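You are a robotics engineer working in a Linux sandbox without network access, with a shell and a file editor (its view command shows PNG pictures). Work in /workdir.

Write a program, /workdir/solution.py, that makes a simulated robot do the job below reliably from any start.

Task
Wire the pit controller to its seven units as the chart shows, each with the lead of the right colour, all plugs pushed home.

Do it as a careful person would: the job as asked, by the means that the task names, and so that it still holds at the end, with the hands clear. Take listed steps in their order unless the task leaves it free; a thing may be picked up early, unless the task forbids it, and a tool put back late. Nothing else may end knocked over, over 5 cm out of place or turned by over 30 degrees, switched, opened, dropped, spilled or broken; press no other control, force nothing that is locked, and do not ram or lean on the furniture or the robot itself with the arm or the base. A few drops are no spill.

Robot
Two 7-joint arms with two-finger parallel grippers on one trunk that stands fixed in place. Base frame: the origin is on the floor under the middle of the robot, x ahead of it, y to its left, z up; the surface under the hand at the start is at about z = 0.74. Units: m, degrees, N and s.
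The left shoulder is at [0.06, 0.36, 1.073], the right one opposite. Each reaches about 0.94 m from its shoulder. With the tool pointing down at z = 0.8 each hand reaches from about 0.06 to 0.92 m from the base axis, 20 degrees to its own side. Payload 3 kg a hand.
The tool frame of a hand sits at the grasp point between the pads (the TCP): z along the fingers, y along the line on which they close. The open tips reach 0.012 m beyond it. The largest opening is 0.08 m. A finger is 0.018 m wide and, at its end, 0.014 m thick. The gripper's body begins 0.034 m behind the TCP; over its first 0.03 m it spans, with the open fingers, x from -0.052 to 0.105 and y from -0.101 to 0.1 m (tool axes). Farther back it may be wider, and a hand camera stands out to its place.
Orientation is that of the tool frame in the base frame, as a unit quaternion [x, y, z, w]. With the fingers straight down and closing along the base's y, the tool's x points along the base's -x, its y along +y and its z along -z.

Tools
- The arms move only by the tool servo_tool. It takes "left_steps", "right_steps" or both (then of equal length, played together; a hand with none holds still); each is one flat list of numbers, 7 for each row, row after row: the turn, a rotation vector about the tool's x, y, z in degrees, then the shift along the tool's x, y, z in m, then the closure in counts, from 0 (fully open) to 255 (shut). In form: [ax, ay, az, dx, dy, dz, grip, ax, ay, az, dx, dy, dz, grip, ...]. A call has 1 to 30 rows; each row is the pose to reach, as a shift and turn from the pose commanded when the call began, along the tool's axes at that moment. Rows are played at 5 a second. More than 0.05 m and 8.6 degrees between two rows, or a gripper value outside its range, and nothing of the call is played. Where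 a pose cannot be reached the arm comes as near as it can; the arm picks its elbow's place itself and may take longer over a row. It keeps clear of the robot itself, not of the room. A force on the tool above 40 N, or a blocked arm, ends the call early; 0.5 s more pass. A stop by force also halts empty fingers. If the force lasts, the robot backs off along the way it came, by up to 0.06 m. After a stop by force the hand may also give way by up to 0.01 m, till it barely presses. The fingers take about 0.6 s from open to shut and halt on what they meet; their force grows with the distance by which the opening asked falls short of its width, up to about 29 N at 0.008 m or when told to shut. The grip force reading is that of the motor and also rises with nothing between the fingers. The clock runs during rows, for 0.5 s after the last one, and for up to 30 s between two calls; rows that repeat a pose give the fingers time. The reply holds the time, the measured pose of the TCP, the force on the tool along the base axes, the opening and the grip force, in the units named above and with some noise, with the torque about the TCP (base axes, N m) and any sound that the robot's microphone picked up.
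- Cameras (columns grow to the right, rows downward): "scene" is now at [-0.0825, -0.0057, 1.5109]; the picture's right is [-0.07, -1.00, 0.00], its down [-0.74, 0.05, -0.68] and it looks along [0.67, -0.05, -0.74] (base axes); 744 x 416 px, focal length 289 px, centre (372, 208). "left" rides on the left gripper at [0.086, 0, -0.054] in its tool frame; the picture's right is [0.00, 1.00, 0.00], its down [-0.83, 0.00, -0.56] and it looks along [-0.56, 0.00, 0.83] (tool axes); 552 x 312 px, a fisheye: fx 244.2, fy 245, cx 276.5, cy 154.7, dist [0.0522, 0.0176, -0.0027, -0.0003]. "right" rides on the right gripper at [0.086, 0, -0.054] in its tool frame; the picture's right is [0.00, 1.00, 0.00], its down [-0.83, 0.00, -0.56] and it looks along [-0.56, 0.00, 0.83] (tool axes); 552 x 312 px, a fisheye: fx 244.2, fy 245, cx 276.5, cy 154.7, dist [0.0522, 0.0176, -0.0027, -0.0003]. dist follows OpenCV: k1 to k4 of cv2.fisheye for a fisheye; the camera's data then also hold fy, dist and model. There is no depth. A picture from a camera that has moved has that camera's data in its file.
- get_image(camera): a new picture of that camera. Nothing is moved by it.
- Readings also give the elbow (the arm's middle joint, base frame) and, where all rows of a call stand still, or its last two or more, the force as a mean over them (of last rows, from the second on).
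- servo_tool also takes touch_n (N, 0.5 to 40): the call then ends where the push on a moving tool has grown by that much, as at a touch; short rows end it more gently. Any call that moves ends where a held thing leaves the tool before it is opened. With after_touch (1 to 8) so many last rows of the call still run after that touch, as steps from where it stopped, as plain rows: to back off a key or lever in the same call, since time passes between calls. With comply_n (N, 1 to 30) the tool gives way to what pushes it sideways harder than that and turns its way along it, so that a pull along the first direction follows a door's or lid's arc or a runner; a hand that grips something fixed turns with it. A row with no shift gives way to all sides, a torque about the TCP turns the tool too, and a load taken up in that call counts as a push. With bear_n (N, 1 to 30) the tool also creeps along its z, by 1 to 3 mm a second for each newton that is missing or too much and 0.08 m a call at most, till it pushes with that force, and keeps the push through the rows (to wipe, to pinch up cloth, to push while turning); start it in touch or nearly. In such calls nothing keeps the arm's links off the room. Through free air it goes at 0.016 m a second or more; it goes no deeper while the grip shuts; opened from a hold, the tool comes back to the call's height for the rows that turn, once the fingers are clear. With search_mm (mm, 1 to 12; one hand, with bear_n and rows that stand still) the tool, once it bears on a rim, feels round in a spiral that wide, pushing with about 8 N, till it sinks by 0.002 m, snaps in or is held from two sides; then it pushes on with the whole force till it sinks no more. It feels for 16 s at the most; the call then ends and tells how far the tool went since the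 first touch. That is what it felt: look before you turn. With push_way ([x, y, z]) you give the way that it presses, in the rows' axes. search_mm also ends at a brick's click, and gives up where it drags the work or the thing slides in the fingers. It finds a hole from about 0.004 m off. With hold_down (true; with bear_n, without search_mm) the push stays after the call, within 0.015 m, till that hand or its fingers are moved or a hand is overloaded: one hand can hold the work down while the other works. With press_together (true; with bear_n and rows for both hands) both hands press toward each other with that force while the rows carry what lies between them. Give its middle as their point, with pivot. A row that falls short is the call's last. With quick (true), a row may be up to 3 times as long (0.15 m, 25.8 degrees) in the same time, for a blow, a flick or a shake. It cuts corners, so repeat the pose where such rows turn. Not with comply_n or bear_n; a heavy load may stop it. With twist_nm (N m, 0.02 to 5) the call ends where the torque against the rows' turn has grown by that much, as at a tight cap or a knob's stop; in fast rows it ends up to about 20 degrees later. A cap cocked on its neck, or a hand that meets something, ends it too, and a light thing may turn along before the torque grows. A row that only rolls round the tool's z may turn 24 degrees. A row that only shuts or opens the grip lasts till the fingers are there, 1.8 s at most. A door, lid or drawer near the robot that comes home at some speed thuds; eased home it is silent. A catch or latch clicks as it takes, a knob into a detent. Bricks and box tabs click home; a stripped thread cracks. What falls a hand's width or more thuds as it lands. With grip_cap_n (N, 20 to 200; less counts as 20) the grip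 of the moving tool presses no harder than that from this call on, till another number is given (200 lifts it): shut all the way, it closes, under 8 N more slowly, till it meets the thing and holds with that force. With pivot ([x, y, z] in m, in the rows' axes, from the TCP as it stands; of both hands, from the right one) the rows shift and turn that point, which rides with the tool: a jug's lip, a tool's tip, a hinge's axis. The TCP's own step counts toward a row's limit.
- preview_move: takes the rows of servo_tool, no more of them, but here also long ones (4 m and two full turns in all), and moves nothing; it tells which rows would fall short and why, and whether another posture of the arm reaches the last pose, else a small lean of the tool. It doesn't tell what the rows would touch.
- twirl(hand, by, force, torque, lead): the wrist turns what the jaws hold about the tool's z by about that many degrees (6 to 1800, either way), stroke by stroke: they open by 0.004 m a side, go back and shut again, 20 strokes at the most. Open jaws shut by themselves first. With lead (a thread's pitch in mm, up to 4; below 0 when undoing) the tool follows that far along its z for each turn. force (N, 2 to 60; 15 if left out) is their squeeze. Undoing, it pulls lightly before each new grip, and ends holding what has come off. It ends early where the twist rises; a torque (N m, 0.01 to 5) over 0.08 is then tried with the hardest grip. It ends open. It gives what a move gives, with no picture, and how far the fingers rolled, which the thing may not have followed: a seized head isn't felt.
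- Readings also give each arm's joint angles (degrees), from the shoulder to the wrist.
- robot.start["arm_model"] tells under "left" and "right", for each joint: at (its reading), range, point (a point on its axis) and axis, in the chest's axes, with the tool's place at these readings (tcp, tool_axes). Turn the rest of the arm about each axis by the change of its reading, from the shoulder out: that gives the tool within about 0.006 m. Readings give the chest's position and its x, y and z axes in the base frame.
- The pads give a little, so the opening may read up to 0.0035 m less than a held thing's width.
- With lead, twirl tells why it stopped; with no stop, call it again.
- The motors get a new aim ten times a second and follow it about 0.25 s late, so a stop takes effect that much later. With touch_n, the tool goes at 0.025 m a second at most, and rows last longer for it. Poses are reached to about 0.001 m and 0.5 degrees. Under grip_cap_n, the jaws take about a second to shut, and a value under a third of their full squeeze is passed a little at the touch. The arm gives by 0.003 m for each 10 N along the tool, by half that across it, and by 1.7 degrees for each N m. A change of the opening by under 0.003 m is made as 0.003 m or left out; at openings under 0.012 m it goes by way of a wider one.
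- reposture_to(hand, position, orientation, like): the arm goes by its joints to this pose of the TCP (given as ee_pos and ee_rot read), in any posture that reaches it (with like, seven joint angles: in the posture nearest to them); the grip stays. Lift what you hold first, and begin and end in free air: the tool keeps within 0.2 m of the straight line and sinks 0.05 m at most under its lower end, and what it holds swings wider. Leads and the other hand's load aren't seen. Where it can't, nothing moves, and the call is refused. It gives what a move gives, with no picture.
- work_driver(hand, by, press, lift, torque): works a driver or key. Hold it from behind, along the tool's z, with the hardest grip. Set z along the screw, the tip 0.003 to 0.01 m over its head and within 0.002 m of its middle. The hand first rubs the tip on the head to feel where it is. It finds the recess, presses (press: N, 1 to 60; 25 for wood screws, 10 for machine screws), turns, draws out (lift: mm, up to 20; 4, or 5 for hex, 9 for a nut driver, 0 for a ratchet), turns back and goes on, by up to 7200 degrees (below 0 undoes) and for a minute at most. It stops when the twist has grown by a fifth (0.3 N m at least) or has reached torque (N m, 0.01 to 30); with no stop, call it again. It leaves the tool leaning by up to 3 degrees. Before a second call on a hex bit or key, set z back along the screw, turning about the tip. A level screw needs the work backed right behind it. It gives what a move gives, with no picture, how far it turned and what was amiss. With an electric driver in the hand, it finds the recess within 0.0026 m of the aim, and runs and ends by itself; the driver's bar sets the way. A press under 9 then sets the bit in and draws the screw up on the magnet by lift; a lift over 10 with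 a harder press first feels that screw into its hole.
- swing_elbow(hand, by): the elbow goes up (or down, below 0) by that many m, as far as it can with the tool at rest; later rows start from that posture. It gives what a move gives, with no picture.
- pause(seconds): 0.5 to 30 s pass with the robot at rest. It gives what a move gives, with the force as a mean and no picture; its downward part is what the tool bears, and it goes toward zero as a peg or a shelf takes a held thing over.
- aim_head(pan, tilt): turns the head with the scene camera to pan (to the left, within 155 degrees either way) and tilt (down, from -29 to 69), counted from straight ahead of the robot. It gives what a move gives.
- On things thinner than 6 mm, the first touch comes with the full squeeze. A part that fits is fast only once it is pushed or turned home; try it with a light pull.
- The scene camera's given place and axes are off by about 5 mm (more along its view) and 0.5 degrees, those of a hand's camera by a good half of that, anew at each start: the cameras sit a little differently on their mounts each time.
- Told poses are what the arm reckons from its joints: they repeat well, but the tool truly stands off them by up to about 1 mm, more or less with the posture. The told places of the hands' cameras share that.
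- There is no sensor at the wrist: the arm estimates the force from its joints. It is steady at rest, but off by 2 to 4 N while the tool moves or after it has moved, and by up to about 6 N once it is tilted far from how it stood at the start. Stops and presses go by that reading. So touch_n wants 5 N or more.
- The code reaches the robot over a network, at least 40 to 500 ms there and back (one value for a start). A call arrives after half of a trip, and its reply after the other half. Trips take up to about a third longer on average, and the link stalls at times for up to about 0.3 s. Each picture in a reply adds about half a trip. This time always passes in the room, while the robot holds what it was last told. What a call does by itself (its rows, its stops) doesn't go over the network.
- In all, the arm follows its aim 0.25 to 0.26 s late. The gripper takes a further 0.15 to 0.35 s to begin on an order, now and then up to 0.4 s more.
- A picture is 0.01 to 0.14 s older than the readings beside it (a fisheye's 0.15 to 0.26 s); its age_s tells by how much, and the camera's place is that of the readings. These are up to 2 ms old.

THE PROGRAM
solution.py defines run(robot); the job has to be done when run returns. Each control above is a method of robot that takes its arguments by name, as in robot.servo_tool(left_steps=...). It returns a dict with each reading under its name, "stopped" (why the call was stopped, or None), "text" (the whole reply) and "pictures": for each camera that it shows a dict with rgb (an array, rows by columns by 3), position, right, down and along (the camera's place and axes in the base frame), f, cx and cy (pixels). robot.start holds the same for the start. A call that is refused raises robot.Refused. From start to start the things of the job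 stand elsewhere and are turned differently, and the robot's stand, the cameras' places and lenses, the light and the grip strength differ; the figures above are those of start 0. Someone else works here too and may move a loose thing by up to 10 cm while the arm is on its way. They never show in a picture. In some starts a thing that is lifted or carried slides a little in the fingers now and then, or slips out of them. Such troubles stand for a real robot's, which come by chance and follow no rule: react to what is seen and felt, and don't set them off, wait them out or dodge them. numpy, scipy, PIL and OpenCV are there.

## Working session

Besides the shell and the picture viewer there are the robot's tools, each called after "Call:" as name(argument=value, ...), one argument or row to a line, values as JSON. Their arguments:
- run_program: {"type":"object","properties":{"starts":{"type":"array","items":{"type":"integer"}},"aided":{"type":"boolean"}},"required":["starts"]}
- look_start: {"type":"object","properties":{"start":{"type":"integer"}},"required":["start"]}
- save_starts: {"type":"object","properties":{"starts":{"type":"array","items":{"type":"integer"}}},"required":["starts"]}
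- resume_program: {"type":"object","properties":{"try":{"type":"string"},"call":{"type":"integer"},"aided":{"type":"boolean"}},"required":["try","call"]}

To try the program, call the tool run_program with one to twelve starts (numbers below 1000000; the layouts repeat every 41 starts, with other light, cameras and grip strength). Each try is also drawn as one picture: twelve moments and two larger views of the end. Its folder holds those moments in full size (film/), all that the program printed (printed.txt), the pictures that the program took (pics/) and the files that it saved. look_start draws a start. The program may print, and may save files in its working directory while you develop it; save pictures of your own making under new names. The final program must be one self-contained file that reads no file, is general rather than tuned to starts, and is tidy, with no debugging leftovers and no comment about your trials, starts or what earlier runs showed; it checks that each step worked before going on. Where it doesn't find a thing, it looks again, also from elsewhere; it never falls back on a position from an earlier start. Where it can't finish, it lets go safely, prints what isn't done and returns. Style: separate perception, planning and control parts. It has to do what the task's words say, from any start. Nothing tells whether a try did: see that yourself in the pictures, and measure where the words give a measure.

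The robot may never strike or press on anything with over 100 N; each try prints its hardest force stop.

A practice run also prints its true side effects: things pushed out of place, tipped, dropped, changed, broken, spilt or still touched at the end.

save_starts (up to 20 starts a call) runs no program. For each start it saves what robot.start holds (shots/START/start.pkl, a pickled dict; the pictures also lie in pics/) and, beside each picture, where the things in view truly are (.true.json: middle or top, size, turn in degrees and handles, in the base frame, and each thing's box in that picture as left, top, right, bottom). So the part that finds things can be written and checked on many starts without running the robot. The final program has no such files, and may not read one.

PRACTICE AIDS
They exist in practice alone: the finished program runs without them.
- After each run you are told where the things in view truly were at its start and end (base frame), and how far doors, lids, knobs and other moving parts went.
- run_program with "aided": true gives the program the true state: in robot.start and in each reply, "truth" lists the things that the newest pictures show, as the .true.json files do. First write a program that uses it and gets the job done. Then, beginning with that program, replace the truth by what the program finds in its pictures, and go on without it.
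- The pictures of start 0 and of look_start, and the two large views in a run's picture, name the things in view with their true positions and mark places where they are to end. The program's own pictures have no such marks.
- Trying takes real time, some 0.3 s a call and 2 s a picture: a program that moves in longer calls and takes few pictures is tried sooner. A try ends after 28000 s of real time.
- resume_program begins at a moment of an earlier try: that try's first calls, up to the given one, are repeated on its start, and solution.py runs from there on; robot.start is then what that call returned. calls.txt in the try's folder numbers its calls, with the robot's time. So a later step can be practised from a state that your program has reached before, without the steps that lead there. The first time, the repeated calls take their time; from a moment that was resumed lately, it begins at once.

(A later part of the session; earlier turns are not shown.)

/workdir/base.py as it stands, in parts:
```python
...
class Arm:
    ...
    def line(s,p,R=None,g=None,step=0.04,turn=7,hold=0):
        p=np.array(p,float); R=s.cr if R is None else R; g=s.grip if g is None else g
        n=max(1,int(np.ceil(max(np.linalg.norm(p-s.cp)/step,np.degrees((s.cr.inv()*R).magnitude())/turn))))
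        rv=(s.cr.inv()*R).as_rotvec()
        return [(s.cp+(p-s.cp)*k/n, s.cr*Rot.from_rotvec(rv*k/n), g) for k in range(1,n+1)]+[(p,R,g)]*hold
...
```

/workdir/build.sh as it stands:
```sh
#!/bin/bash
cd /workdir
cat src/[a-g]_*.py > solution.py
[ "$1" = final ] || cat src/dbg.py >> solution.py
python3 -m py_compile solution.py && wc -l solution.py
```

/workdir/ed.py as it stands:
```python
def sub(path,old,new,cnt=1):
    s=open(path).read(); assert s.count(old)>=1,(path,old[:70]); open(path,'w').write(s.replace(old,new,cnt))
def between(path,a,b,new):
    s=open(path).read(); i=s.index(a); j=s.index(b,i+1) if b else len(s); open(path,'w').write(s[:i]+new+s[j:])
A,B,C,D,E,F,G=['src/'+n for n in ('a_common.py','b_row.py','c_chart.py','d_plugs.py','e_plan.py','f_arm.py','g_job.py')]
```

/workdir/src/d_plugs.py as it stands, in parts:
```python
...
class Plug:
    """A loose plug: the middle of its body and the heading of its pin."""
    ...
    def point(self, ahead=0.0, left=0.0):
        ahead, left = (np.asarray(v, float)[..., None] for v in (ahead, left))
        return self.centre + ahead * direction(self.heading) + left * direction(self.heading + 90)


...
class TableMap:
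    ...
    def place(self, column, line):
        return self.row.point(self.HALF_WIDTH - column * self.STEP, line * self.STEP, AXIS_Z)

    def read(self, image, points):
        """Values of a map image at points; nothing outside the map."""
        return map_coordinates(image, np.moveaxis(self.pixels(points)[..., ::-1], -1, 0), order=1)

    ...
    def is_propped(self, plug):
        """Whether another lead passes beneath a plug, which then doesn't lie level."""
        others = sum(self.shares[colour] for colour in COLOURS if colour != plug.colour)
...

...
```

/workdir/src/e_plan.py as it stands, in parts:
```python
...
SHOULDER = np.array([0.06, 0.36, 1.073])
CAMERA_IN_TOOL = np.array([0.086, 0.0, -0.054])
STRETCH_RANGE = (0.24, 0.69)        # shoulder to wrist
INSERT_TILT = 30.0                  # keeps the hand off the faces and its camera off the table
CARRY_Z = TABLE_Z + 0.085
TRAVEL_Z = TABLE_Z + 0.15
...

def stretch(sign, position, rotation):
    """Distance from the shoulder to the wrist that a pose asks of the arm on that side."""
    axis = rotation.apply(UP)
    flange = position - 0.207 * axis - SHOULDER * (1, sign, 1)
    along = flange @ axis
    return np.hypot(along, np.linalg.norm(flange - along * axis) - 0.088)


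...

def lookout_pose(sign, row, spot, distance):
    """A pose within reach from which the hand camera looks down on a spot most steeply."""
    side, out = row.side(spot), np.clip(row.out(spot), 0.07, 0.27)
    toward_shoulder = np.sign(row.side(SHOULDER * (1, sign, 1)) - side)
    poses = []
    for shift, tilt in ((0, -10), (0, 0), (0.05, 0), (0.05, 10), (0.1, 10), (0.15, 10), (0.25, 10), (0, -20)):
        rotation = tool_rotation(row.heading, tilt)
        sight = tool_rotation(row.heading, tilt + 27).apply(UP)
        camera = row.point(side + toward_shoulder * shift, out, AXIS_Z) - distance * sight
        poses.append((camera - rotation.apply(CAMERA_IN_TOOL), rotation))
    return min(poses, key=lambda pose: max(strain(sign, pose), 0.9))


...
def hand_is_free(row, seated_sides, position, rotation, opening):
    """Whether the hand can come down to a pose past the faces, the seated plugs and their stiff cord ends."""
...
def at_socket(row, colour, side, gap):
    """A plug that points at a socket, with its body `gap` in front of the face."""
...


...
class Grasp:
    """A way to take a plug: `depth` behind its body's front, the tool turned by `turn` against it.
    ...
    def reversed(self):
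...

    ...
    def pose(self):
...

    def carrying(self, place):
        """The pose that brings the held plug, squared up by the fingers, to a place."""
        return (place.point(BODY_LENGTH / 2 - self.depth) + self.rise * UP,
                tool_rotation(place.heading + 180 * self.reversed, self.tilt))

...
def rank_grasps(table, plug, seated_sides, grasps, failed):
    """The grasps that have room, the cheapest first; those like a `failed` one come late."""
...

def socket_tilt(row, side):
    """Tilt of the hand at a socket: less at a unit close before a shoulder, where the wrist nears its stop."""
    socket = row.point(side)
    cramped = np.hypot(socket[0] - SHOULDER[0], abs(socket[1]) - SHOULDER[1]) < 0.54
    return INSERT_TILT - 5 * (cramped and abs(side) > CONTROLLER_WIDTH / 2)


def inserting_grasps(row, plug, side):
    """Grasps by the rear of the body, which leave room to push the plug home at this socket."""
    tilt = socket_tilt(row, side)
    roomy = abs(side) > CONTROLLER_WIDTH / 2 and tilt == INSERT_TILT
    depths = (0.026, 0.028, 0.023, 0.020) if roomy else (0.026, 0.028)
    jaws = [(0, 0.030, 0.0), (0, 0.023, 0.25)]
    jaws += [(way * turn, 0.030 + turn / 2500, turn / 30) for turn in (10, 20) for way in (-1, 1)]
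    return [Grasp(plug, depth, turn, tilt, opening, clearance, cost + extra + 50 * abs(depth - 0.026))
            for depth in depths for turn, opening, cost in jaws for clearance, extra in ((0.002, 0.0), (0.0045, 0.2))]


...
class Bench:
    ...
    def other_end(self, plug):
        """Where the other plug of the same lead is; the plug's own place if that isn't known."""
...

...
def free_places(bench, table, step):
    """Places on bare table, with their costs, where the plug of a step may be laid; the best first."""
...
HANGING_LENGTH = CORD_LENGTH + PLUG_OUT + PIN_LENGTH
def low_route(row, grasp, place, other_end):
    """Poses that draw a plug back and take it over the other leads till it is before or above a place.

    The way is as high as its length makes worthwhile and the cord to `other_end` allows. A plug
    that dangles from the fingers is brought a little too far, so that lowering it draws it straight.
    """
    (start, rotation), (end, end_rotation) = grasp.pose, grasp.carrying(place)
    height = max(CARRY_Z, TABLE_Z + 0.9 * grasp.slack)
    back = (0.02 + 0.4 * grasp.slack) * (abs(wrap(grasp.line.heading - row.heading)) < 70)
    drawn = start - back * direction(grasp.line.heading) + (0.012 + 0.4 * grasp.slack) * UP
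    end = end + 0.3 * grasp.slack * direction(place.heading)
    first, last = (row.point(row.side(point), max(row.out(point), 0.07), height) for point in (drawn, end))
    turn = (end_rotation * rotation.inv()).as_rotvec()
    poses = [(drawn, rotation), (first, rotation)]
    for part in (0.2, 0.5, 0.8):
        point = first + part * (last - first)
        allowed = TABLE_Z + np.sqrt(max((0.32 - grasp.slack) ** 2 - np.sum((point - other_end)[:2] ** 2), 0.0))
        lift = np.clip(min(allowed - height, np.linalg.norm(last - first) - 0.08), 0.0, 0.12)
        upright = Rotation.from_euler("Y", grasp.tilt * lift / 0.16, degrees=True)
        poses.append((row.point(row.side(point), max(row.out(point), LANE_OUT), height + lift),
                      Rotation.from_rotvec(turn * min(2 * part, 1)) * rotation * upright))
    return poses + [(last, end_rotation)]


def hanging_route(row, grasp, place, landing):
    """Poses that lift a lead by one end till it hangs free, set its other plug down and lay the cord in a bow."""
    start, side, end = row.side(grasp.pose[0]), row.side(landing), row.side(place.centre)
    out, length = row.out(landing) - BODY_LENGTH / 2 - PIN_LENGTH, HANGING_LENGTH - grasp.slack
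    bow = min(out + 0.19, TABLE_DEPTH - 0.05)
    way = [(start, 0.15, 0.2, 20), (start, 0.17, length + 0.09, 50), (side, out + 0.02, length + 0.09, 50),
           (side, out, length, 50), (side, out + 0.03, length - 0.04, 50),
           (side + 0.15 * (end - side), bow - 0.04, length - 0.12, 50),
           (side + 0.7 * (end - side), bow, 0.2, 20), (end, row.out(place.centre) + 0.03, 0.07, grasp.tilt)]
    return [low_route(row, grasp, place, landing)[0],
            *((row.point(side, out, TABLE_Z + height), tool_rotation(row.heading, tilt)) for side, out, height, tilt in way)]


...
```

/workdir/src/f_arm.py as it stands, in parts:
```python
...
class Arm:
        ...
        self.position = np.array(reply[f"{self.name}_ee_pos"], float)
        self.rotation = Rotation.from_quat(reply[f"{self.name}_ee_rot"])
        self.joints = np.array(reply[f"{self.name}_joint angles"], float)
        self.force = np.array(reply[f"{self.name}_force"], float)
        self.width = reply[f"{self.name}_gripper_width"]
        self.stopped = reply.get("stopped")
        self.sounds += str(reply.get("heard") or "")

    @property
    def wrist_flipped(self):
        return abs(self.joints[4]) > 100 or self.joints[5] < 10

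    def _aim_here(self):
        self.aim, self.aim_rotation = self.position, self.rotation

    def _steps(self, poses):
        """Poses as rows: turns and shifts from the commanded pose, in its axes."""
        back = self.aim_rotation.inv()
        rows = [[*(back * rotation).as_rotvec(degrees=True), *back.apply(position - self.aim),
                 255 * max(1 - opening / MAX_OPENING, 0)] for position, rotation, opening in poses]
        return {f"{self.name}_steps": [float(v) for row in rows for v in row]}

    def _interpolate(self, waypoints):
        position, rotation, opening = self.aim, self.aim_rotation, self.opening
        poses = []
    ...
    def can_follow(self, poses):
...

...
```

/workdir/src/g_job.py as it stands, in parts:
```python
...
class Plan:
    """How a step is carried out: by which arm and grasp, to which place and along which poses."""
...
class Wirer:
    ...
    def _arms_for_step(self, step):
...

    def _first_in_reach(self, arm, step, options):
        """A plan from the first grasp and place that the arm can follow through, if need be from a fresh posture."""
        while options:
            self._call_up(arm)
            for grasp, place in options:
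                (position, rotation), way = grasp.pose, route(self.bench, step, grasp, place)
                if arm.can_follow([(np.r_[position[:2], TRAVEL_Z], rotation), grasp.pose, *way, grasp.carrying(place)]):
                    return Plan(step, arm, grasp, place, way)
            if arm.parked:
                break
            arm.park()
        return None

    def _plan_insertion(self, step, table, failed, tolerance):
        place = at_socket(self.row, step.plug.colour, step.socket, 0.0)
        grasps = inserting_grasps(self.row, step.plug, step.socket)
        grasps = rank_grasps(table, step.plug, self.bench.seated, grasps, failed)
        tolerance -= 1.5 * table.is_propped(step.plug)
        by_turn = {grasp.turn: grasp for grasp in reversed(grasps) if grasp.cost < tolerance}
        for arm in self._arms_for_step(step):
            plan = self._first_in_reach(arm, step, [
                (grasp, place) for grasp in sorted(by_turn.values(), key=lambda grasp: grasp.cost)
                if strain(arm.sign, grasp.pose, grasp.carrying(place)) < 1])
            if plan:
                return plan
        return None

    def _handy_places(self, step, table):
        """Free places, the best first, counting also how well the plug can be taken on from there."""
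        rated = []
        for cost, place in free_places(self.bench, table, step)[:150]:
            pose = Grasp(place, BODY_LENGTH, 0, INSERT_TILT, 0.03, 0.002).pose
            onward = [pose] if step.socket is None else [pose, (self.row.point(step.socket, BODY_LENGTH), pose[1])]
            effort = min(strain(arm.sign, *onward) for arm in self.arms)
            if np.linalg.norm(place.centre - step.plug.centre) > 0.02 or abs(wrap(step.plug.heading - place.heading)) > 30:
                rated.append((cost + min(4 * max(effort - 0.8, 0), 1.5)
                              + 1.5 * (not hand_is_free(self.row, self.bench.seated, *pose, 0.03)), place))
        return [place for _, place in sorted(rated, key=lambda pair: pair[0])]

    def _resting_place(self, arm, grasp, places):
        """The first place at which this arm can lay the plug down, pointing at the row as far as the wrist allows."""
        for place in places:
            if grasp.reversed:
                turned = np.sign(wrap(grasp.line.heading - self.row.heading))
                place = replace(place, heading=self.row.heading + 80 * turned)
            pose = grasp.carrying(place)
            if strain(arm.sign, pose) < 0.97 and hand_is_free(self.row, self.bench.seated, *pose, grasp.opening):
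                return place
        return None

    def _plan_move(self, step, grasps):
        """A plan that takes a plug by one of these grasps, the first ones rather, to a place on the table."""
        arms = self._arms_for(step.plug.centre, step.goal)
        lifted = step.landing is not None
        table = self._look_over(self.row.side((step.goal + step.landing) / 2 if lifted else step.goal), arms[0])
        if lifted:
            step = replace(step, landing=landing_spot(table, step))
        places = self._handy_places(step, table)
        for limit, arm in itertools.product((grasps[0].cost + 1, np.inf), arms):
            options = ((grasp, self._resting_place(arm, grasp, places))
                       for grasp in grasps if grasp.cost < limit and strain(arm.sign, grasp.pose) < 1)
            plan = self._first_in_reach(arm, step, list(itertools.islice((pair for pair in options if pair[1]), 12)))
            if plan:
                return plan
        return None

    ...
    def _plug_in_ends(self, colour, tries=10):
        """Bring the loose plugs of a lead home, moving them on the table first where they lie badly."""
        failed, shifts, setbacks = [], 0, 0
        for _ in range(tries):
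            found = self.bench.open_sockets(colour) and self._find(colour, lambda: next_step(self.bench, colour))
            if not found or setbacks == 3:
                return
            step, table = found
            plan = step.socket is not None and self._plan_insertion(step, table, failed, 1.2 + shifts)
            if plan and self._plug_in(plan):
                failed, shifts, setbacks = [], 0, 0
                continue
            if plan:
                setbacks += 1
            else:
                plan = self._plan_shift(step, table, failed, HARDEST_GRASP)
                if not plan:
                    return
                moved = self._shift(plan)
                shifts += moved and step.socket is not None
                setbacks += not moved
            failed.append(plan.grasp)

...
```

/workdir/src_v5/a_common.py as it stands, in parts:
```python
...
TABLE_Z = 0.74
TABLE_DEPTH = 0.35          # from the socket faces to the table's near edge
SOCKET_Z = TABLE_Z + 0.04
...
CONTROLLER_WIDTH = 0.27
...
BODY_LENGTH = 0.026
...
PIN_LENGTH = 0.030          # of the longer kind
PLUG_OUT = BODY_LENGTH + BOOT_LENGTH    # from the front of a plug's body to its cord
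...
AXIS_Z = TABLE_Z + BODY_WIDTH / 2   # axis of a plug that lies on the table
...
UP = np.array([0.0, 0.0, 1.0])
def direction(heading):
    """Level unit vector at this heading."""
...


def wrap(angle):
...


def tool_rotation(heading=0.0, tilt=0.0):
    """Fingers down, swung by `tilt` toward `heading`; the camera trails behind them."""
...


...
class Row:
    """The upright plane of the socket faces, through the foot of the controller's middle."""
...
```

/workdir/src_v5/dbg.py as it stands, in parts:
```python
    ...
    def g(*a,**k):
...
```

```bash
cd /workdir && python3 - <<'P'
from ed import *
between(E,"def stretch(sign, position, rotation):","def lookout_pose(",'''def arm_shape(sign, position, rotation):
    """What a pose asks of the arm on that side: the stretch from shoulder to wrist, and the wrist's bend at worst."""
    axis = rotation.apply(UP)
    flange = position - 0.207 * axis - SHOULDER * (1, sign, 1)
    along = flange @ axis
    across = np.linalg.norm(flange - along * axis) - 0.088
    stretch = np.hypot(along, across)
    at_wrist = np.arccos(min((FOREARM ** 2 + stretch ** 2 - UPPER_ARM ** 2) / (2 * FOREARM * stretch), 1.0))
    return stretch, np.degrees(np.arctan2(across, along) - at_wrist) - 12


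def wrist_bend(sign, *poses):
    return min(arm_shape(sign, *pose)[1] for pose in poses)


def strain(sign, *poses):
    """Near 0 for poses in the middle of an arm's reach, over 1 if one of them is out of it."""
    low, high = STRETCH_RANGE
    stretches, bends = np.transpose([arm_shape(sign, *pose) for pose in poses])
    return max(abs(2 * (stretches - low) / (high - low) - 1).max(), 1 - (bends.min() - LEAST_BEND) / 100)


''')
sub(E,'''STRETCH_RANGE = (0.24, 0.69)        # shoulder to wrist
''','''UPPER_ARM, FOREARM = 0.327, 0.393
STRETCH_RANGE = (0.24, 0.69)        # shoulder to wrist
LEAST_BEND = -31.0                  # just short of the stop of the wrist's middle joint
''')
between(E,"def socket_tilt(row, side):","def inserting_grasps(",'''def socket_tilt(row, side):
    """Tilt of the hand at a socket: less at a unit close before a shoulder, where the wrist nears its stop."""
    ready = row.point(side, PLUG_OUT + PIN_LENGTH, SOCKET_Z + 0.01), tool_rotation(row.heading, INSERT_TILT)
    cramped = wrist_bend(np.sign(ready[0][1]), ready) < LEAST_BEND + 4
    return INSERT_TILT - 5 * (cramped and abs(side) > CONTROLLER_WIDTH / 2)


''')
between(E,"def hanging_route(",None,'''def uncramped(sign, row, side, out, height, tilt):
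    """A pose of the hand, with less tilt and then nearer to the faces as far as the arm needs that for room."""
    poses = [(row.point(side, max(out - inward, min(out, 0.17)), TABLE_Z + height), tool_rotation(row.heading, lean))
             for inward in (0.0, 0.04, 0.08, 0.12) for lean in np.linspace(tilt, 0, 4)]
    return min(poses, key=lambda pose: max(strain(sign, pose), 0.87))


def hanging_route(sign, row, grasp, place, landing):
    """Poses that lift a lead by one end till it hangs free, set its other plug down and lay the cord in a bow."""
    start, side, end = row.side(grasp.pose[0]), row.side(landing), row.side(place.centre)
    out, length = row.out(landing) - BODY_LENGTH / 2 - PIN_LENGTH, HANGING_LENGTH - grasp.slack
    bow = min(out + 0.19, TABLE_DEPTH - 0.05)
    way = [(start, 0.15, 0.2, 20), (start, 0.17, length + 0.09, 50), (side, out + 0.02, length + 0.09, 50),
           (side, out, length, 50), (side, out + 0.03, length - 0.04, 50),
           (side + 0.15 * (end - side), bow - 0.04, length - 0.12, 50),
           (side + 0.7 * (end - side), bow, 0.2, 20), (end, row.out(place.centre) + 0.03, 0.07, grasp.tilt)]
    return [low_route(row, grasp, place, landing)[0], *(uncramped(sign, row, *point) for point in way)]


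def route(sign, bench, step, grasp, place):
    if step.landing is None:
        return low_route(bench.row, grasp, place, bench.other_end(step.plug))
    return hanging_route(sign, bench.row, grasp, place, step.landing)


''')
sub(G,'''                (position, rotation), way = grasp.pose, route(self.bench, step, grasp, place)
                if arm.can_follow([(np.r_[position[:2], TRAVEL_Z], rotation), grasp.pose, *way, grasp.carrying(place)]):
                    return Plan(step, arm, grasp, place, way)
''','''                (position, rotation), way = grasp.pose, route(arm.sign, self.bench, step, grasp, place)
                poses = [(np.r_[position[:2], TRAVEL_Z], rotation), grasp.pose, *way, grasp.carrying(place)]
                if wrist_bend(arm.sign, *poses) > LEAST_BEND - 1 and arm.can_follow(poses):
                    return Plan(step, arm, grasp, place, way)
''')
sub(G,"rated.append((cost + min(4 * max(effort - 0.8, 0), 1.5)\n","rated.append((cost + min(4 * max(effort - 0.8, 0), 0.8) + (effort > 0.98)\n")
P
./build.sh && python3 - <<'P'
import glob,pickle
for f in 'abcde': exec(open(glob.glob(f'/workdir/src/{f}_*.py')[0]).read())
sides=[.385,.285,.19,.108,0,-.108,-.18,-.255,-.33,-.405]
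for x,y in ((.575,-.025),(.575,-.075),(.625,-.025),(.625,.075),(.625,-.125),(.675,-.025),(.775,-.075)):
    row=Row(x,y); s=''
    for sd in sides:
        t=socket_tilt(row,sd); g=Grasp(at_socket(row,'',sd,0),.026,0,t,.03,.002)
        poses=[g.carrying(at_socket(row,'',sd,gap)) for gap in (0,0.038,0.05)]
        s+=f' {t:.0f}:'+'/'.join(f'{strain(sg,*poses):.2f}'[1:] if strain(sg,*poses)<1 else '-' for sg in (1,-1))
    print(x,y,s)
row=Row(.575,-.025)
for sd in (.385,.285,-.108,-.255):
    t=socket_tilt(row,sd); sg=1 if sd>0 else -1
    print('table grasp before',sd,t,[f'{o}:{wrist_bend(sg,Grasp(Plug("",row.point(sd,o,AXIS_Z),0),.026,0,t,.03,.002).pose):.0f}' for o in (.06,.075,.09,.105,.12,.15)])
# check against logged fall-shorts
log=pickle.load(open('runs/020_start111/log.pkl','rb'))
for i in (225,229,380,385):
    r=log[i][2]; a='left' if 'left_steps' in log[i][1] else 'right'
    print(i,round(wrist_bend(1 if a=='left' else -1,(np.array(r[a+'_ee_pos']),Rotation.from_quat(r[a+'_ee_rot']))),1),r[a+'_joint angles'][5])
P
```

```text
1889 solution.py
0.575 -0.025  25:.96/- 25:.93/.88 30:.93/.54 30:.84/.65 30:.72/.77 30:.59/.90 25:.68/.90 25:.95/.94 25:-/.96 25:-/.95
0.575 -0.075  25:.96/- 25:.90/.70 30:.88/.61 30:.78/.71 30:.66/.83 30:.58/.95 25:.86/.93 25:-/.96 25:-/.96 25:-/.92
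0.625 -0.025  25:.90/- 30:.96/.98 30:.89/.66 30:.81/.63 30:.69/.75 30:.57/.86 30:.79/.92 30:-/.97 25:-/.90 25:-/.89
0.625 0.075  30:.96/- 25:.90/- 30:.96/.00 30:.91/.71 30:.80/.64 30:.69/.76 30:.60/.83 30:.70/.90 30:.96/.96 25:-/.90
0.625 -0.125  30:.96/.98 30:.89/.64 30:.79/.65 30:.70/.74 30:.58/.85 30:.88/.94 25:-/.90 25:-/.90 30:-/.96 30:-/.91
0.675 -0.025  30:.93/- 30:.91/- 30:.85/.80 30:.78/.60 30:.67/.72 30:.71/.82 30:.93/.87 30:-/.91 30:-/.93 30:-/.92
0.775 -0.075  30:.81/- 30:.77/- 30:.71/.98 30:.65/.78 30:.88/.68 30:-/.76 30:-/.79 30:-/.81 30:-/.81 30:-/.79
table grasp before 0.385 25.0 ['0.06:-31', '0.075:-33', '0.09:-36', '0.105:-38', '0.12:-40', '0.15:-45']
table grasp before 0.285 25.0 ['0.06:-28', '0.075:-30', '0.09:-32', '0.105:-34', '0.12:-36', '0.15:-39']
table grasp before -0.108 30.0 ['0.06:-24', '0.075:-25', '0.09:-26', '0.105:-27', '0.12:-28', '0.15:-29']
table grasp before -0.255 25.0 ['0.06:-29', '0.075:-31', '0.09:-33', '0.105:-35', '0.12:-37', '0.15:-41']
225 -32.5 -32.7
229 -32.8 -32.8
380 -32.7 -32.7
385 -32.5 -32.6
```

```bash
cd /workdir && python3 - <<'P'
from ed import *
sub(E,'''    def carrying(self, place):
        """The pose that brings''','''    @property
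    def drawn_back(self):
        """The pose that has drawn the plug a little back from whatever lies on its pin, and off the table."""
        position, rotation = self.pose
        back = (0.02 + 0.4 * self.slack) * (abs(wrap(self.line.heading)) < 70)
        return position - back * direction(self.line.heading) + (0.012 + 0.4 * self.slack) * UP, rotation

    def carrying(self, place):
        """The pose that brings''')
sub(E,'''    (start, rotation), (end, end_rotation) = grasp.pose, grasp.carrying(place)
''','''    (drawn, rotation), (end, end_rotation) = grasp.drawn_back, grasp.carrying(place)
''')
sub(E,'''    back = (0.02 + 0.4 * grasp.slack) * (abs(wrap(grasp.line.heading - row.heading)) < 70)
    drawn = start - back * direction(grasp.line.heading) + (0.012 + 0.4 * grasp.slack) * UP
''','')
sub(E,"return [low_route(row, grasp, place, landing)[0], *(uncramped","return [grasp.drawn_back, *(uncramped")
sub(E,'''def wrist_bend(sign, *poses):
    return min(arm_shape(sign, *pose)[1] for pose in poses)


''','')
sub(E,'''    ready = row.point(side, PLUG_OUT + PIN_LENGTH, SOCKET_Z + 0.01), tool_rotation(row.heading, INSERT_TILT)
    cramped = wrist_bend(np.sign(ready[0][1]), ready) < LEAST_BEND + 4
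    return INSERT_TILT - 5 * (cramped and abs(side) > CONTROLLER_WIDTH / 2)
''','''    ready = row.point(side, PLUG_OUT + PIN_LENGTH, SOCKET_Z + 0.01)
    _, bend = arm_shape(np.sign(ready[1]), ready, tool_rotation(row.heading, INSERT_TILT))
    return INSERT_TILT - 5 * (bend < LEAST_BEND + 6 and abs(side) > CONTROLLER_WIDTH / 2)
''')
sub(G,'''                poses = [(np.r_[position[:2], TRAVEL_Z], rotation), grasp.pose, *way, grasp.carrying(place)]
                if wrist_bend(arm.sign, *poses) > LEAST_BEND - 1 and arm.can_follow(poses):
''','''                if arm.can_follow([(np.r_[position[:2], TRAVEL_Z], rotation), grasp.pose, *way, grasp.carrying(place)]):
''')
between(G,"    def _plan_insertion(self","    def _resting_place(",'''    def _plan_insertion(self, step, table, failed, shifts):
        """A plan that takes a plug straight to its socket; the more often it was shifted, the less fussy the plan."""
        place = at_socket(self.row, step.plug.colour, step.socket, 0.0)
        grasps = inserting_grasps(self.row, step.plug, step.socket)
        grasps = rank_grasps(table, step.plug, self.bench.seated, grasps, failed)
        tolerance = 1.2 + shifts - 1.5 * table.is_propped(step.plug)
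        by_turn = {grasp.turn: grasp for grasp in reversed(grasps) if grasp.cost < tolerance}
        for limit, arm in itertools.product((1.0, 1.12)[:shifts + 1], self._arms_for_step(step)):
            plan = self._first_in_reach(arm, step, [
                (grasp, place) for grasp in sorted(by_turn.values(), key=lambda grasp: grasp.cost)
                if strain(arm.sign, grasp.pose, grasp.drawn_back, grasp.carrying(place)) < limit])
            if plan:
                return plan
        return None

    def _handy_places(self, step, table):
        """Free places, the best first, counting also how well the plug can be taken on from there."""
        tilt = INSERT_TILT if step.socket is None else socket_tilt(self.row, step.socket)
        rated = []
        for cost, place in free_places(self.bench, table, step)[:500]:
            if np.linalg.norm(place.centre - step.plug.centre) < 0.02 and abs(wrap(step.plug.heading - place.heading)) < 30:
                continue
            grasp = Grasp(place, BODY_LENGTH, 0, tilt, 0.03, 0.002)
            onward = [grasp.pose, grasp.drawn_back]
            if step.socket is not None:
                onward.append(grasp.carrying(at_socket(self.row, "", step.socket, 0.0)))
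            effort = min(strain(arm.sign, *onward) for arm in self.arms)
            cost += np.clip(4 * (effort - 0.8), 0, 0.8) + (effort > 0.99) * (0.7 if step.socket is None else 2.0)
            rated.append((cost + 1.5 * (not hand_is_free(self.row, self.bench.seated, *grasp.pose, 0.03)), place))
        return [place for _, place in sorted(rated, key=lambda pair: pair[0])]

''')
sub(G,"self._plan_insertion(step, table, failed, 1.2 + shifts)","self._plan_insertion(step, table, failed, shifts)")
sub(G,'''                       for grasp in grasps if grasp.cost < limit and strain(arm.sign, grasp.pose) < 1)
''','''                       for grasp in grasps if grasp.cost < limit and strain(arm.sign, grasp.pose, grasp.drawn_back) < 1)
''')
P
./build.sh && python3 - <<'P'
import glob,pickle,time
for f in 'abcde': exec(open(glob.glob(f'/workdir/src/{f}_*.py')[0]).read())
for x,y,sd in ((.575,-.025,.385),(.575,-.075,-.33),(.575,-.075,-.255),(.575,-.075,-.108),(.625,-.025,.385)):
    row=Row(x,y); t=socket_tilt(row,sd); print(x,y,sd,t)
    t0=time.time()
    for o in (.09,.12,.15,.2):
        s=''
        for side in np.arange(.55,-.551,-.025):
            g=Grasp(Plug('',row.point(side,o,AXIS_Z),0),.026,0,t,.03,.002)
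            e=[strain(sg,g.pose,g.drawn_back,g.carrying(at_socket(row,'',sd,0)))<.99 for sg in (1,-1)]
            s+='*' if abs(side-sd)<.0126 and not any(e) else '.LRB'[e[0]+2*e[1]]
        print('  ',o,s)
print((time.time()-t0)/180)
P
```

```text
1894 solution.py
0.575 -0.025 0.385 25.0
   0.09 LL.....*....LLLLLLLLLLLLLLLLLLLLLLL..........
   0.12 L......*......LLLLLLLLLLLLLLLLLLLLL..........
   0.15 .......*......LLLLLLLLLLLLLLLLLLLLLL.........
   0.2 .......*.......LLLLLLLLLLLLLLLLLLLLL.........
0.575 -0.075 -0.33 25.0
   0.09 ......RRRRRRRRRRRRRRRRRRRRRRR......*...RRRRRR
   0.12 ......RRRRRRRRRRRRRRRRRRRRR........*....RRRRR
   0.15 .....RRRRRRRRRRRRRRRRRRRRRR........*.....RRRR
   0.2 .....RRRRRRRRRRRRRRRRRRRRR.........*......RRR
0.575 -0.075 -0.255 25.0
   0.09 ......RRRRRRRRRRRRRRRRRRRRRRR...*......RRRRRR
   0.12 ......RRRRRRRRRRRRRRRRRRRRR.....*.......RRRRR
   0.15 .....RRRRRRRRRRRRRRRRRRRRRR.....*........RRRR
   0.2 .....RRRRRRRRRRRRRRRRRRRRR......*.........RRR
0.575 -0.075 -0.108 30.0
   0.09 ......RRRRRRRBBBBBBBBBBBBBLLLLLLL.........RRR
   0.12 ......RRRRRRRRBBBBBBBBBBBLLLLLLLL.........RRR
   0.15 .....RRRRRRRRRBBBBBBBBBBBLLLLLLLLL.........RR
   0.2 .....RRRRRRRRRBBBBBBBBBBBLLLLLLLLL.........RR
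0.625 -0.025 0.385 25.0
   0.09 LLLLLLLLLLLLLLLLLLLLLLLLLLLLLLLLL............
   0.12 LLL....*...LLLLLLLLLLLLLLLLLLLLLLL...........
   0.15 L......*.....LLLLLLLLLLLLLLLLLLLLLL..........
   0.2 .......*......LLLLLLLLLLLLLLLLLLLLLL.........
0.0003619511922200521
```

```bash
cd /workdir && python3 - <<'P'
import glob,pickle,re,collections
for f in 'abcde': exec(open(glob.glob(f'/workdir/src/{f}_*.py')[0]).read())
c=collections.defaultdict(lambda:[0,0,0])
for d in sorted(glob.glob('runs/01[278]_*')+glob.glob('runs/020_*')):
    try: log=pickle.load(open(d+'/log.pkl','rb')); rw,_=pickle.load(open(d+'/cal.pkl','rb'))
    except: continue
    row=Row(*rw)
    for l in open(d+'/trace.txt'):
        m=re.match(r'(\d+)-(\d+) t\d+ _plug_in \w+\(s(\S+) o(\S+) h(\S+) q\S+>S(\S+) (left|right) G\(d(\d+) turn(\S+) tilt(\d+).*-> (\w+)',l)
        if not m: continue
        g=Grasp(Plug('',row.point(float(m[3]),float(m[4]),AXIS_Z),float(m[5])),int(m[8])/1000,float(m[9]),float(m[10]),.03,.002)
        sg=1 if m[7]=='left' else -1; b=min(arm_shape(sg,*p)[1] for p in (g.pose,g.drawn_back))
        short=any(any('out of reach' in k or 'kept' in k for k in log[i][2]) for i in range(int(m[1]),int(m[2])+1) if log[i][0]=='servo_tool')
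        k=int(np.floor(max(min(b,-10),-50)/4)*4); c[k][0]+=1; c[k][1]+=short; c[k][2]+=m[11]!='True'
for k in sorted(c): print(f'bend {k}..{k+4}: n,short,fail',c[k])
P
```

```text
bend -52..-48: n,short,fail [1, 0, 0]
bend -44..-40: n,short,fail [5, 1, 1]
bend -40..-36: n,short,fail [15, 5, 3]
bend -36..-32: n,short,fail [17, 1, 1]
bend -32..-28: n,short,fail [33, 2, 3]
bend -28..-24: n,short,fail [40, 3, 4]
bend -24..-20: n,short,fail [20, 0, 2]
bend -20..-16: n,short,fail [40, 2, 1]
bend -16..-12: n,short,fail [28, 0, 2]
bend -12..-8: n,short,fail [254, 0, 22]
```

```bash
cd /workdir && ls && wc -l src/*.py && cat build.sh && cat src/a_common.py
```

```text
__pycache__
base.py
build.sh
cal.pkl
calls.py
cam.py
dv.py
ed.py
ex1.py
ex2.py
ex3.py
ex4.py
ex5.py
ex6.py
hv.py
ins.py
jl.py
kin.py
mont.py
ok.py
ov.py
ov2.py
pics
pv.py
runs
short.py
shots
show.py
solution.py
src
src_v1
src_v2
src_v3
src_v4
src_v5
start0
t1.py
t10.py
t11.py
t12.py
t13.py
t14.py
t15.py
t2.py
t3.py
t4.py
t5.py
t6.py
t7.py
t8.py
t9.py
tr.sh
trs.sh
v
  144 src/a_common.py
  140 src/b_row.py
  116 src/c_chart.py
  253 src/d_plugs.py
   57 src/dbg.py
  436 src/e_plan.py
  188 src/f_arm.py
  560 src/g_job.py
 1894 total
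#!/bin/bash
cd /workdir
cat src/[a-g]_*.py > solution.py
[ "$1" = final ] || cat src/dbg.py >> solution.py
python3 -m py_compile solution.py && wc -l solution.py
"""Wire the pit controller to its seven units as the chart shows.

Parts: dimensions and geometry, perception, planning, control, and the job.
Lengths are in metres, angles in degrees, positions in the base frame.
"""
import itertools
from dataclasses import dataclass, field, replace

import cv2
import numpy as np
from scipy.ndimage import map_coordinates
from scipy.optimize import least_squares, linear_sum_assignment
from scipy.spatial.transform import Rotation

# =============================================================================
# Dimensions and geometry
# =============================================================================

TABLE_Z = 0.74
TABLE_DEPTH = 0.35          # from the socket faces to the table's near edge
SOCKET_Z = TABLE_Z + 0.04
SOCKET_PITCH = 0.036
DISC_RADIUS = 0.011         # the grey disc round each socket
CONTROLLER_WIDTH = 0.27
CONTROLLER_TOP = TABLE_Z + 0.11
UNIT_TOP = TABLE_Z + 0.083
ROW_HALF_LENGTH = 0.47
PORTS = "ABCDEFG"

BODY_LENGTH = 0.026
BODY_WIDTH = 0.015
BOOT_LENGTH = 0.012
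PIN_LENGTH = 0.030          # of the longer kind
PLUG_OUT = BODY_LENGTH + BOOT_LENGTH    # from the front of a plug's body to its cord
CORD_LENGTH = 0.42
CORD_RADIUS = 0.002
AXIS_Z = TABLE_Z + BODY_WIDTH / 2   # axis of a plug that lies on the table

FINGER_FREE_SLOPE = 0.24    # a hand camera shows its fingers below this slope of the rays

UP = np.array([0.0, 0.0, 1.0])


def direction(heading):
    """Level unit vector at this heading."""
    angle = np.radians(heading)
    return np.stack([np.cos(angle), np.sin(angle), np.zeros_like(angle)], axis=-1)


def wrap(angle):
    return (angle + 180.0) % 360.0 - 180.0


def tool_rotation(heading=0.0, tilt=0.0):
    """Fingers down, swung by `tilt` toward `heading`; the camera trails behind them."""
    return Rotation.from_euler("ZY", [heading, 180.0 - tilt], degrees=True)


class View:
    """A picture with its camera model; `mount` corrects the told pose of the camera."""

    def __init__(self, picture, mount=None):
        self.picture = picture
        self.rgb = np.ascontiguousarray(picture["rgb"], dtype=np.float32)
        told = Rotation.from_matrix([picture["right"], picture["down"], picture["along"]])
        self.told_axes = told.as_matrix()
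        self.focal = np.array([picture["f"], picture.get("fy", picture["f"])])
        self.centre = np.array([picture["cx"], picture["cy"]])
        self.dist = picture.get("dist")
        self.set_mount(np.zeros(6) if mount is None else mount)

    def set_mount(self, mount):
        self.axes = Rotation.from_rotvec(mount[:3]).as_matrix() @ self.told_axes
        self.origin = np.asarray(self.picture["position"], float) + mount[3:] @ self.told_axes

    def _stretch(self, angle):
        k, a2 = self.dist, angle * angle
        return 1 + a2 * (k[0] + a2 * (k[1] + a2 * (k[2] + a2 * k[3])))

    def project(self, points):
        """Pixels of points; what lies behind the camera goes far out of the picture."""
        q = (np.asarray(points, float) - self.origin) @ self.axes.T
        if self.dist is None:
            scale = 1 / np.maximum(q[..., 2], 1e-4)
        else:
            radius = np.hypot(q[..., 0], q[..., 1]) + 1e-12
            angle = np.minimum(np.arctan2(radius, q[..., 2]), 1.5)
            scale = angle * self._stretch(angle) / radius
        return self.centre + self.focal * q[..., :2] * scale[..., None]

    def ray(self, pixels):
        flat = (np.asarray(pixels, float) - self.centre) / self.focal
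        depth = np.ones(flat.shape[:-1])
        if self.dist is not None:
            angle = radius = np.linalg.norm(flat, axis=-1) + 1e-12
            for _ in range(10):
                angle = radius / self._stretch(angle)
            depth = radius / np.tan(angle)
        return np.concatenate([flat, depth[..., None]], axis=-1) @ self.axes

    def sees(self, points, border=3):
        """Whether points fall inside the picture and inside the lens's image circle."""
        pixels = self.project(points)
        size = np.array(self.rgb.shape[1::-1])
        inside = np.all((pixels >= border) & (pixels < size - 1 - border), axis=-1)
        if self.dist is not None:
            inside &= np.linalg.norm(pixels - self.centre, axis=-1) < 0.47 * size[0]
        return inside

    def sample(self, points, image=None):
        """The picture (or an image in its pixels) resampled on a grid of points."""
        pixels = self.project(points).astype(np.float32)
        source = self.rgb if image is None else image
        return cv2.remap(source, pixels[..., 0], pixels[..., 1], cv2.INTER_LINEAR)


@dataclass
class Row:
    """The upright plane of the socket faces, through the foot of the controller's middle."""

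    x: float
    y: float
    heading: float = 0.0

    @property
    def inward(self):
        return direction(self.heading)

    @property
    def leftward(self):
        return direction(self.heading + 90)

    def point(self, side, out=0.0, z=SOCKET_Z):
        """Points `side` to the left of the middle and `out` in front of the faces."""
        side, out, z = (np.asarray(v, float)[..., None] for v in (side, out, z))
        return np.array([self.x, self.y, 0]) + side * self.leftward - out * self.inward + z * UP

    def side(self, points):
        return (np.asarray(points)[..., :2] - (self.x, self.y)) @ self.leftward[:2]

    def out(self, points):
        return ((self.x, self.y) - np.asarray(points)[..., :2]) @ self.inward[:2]
```

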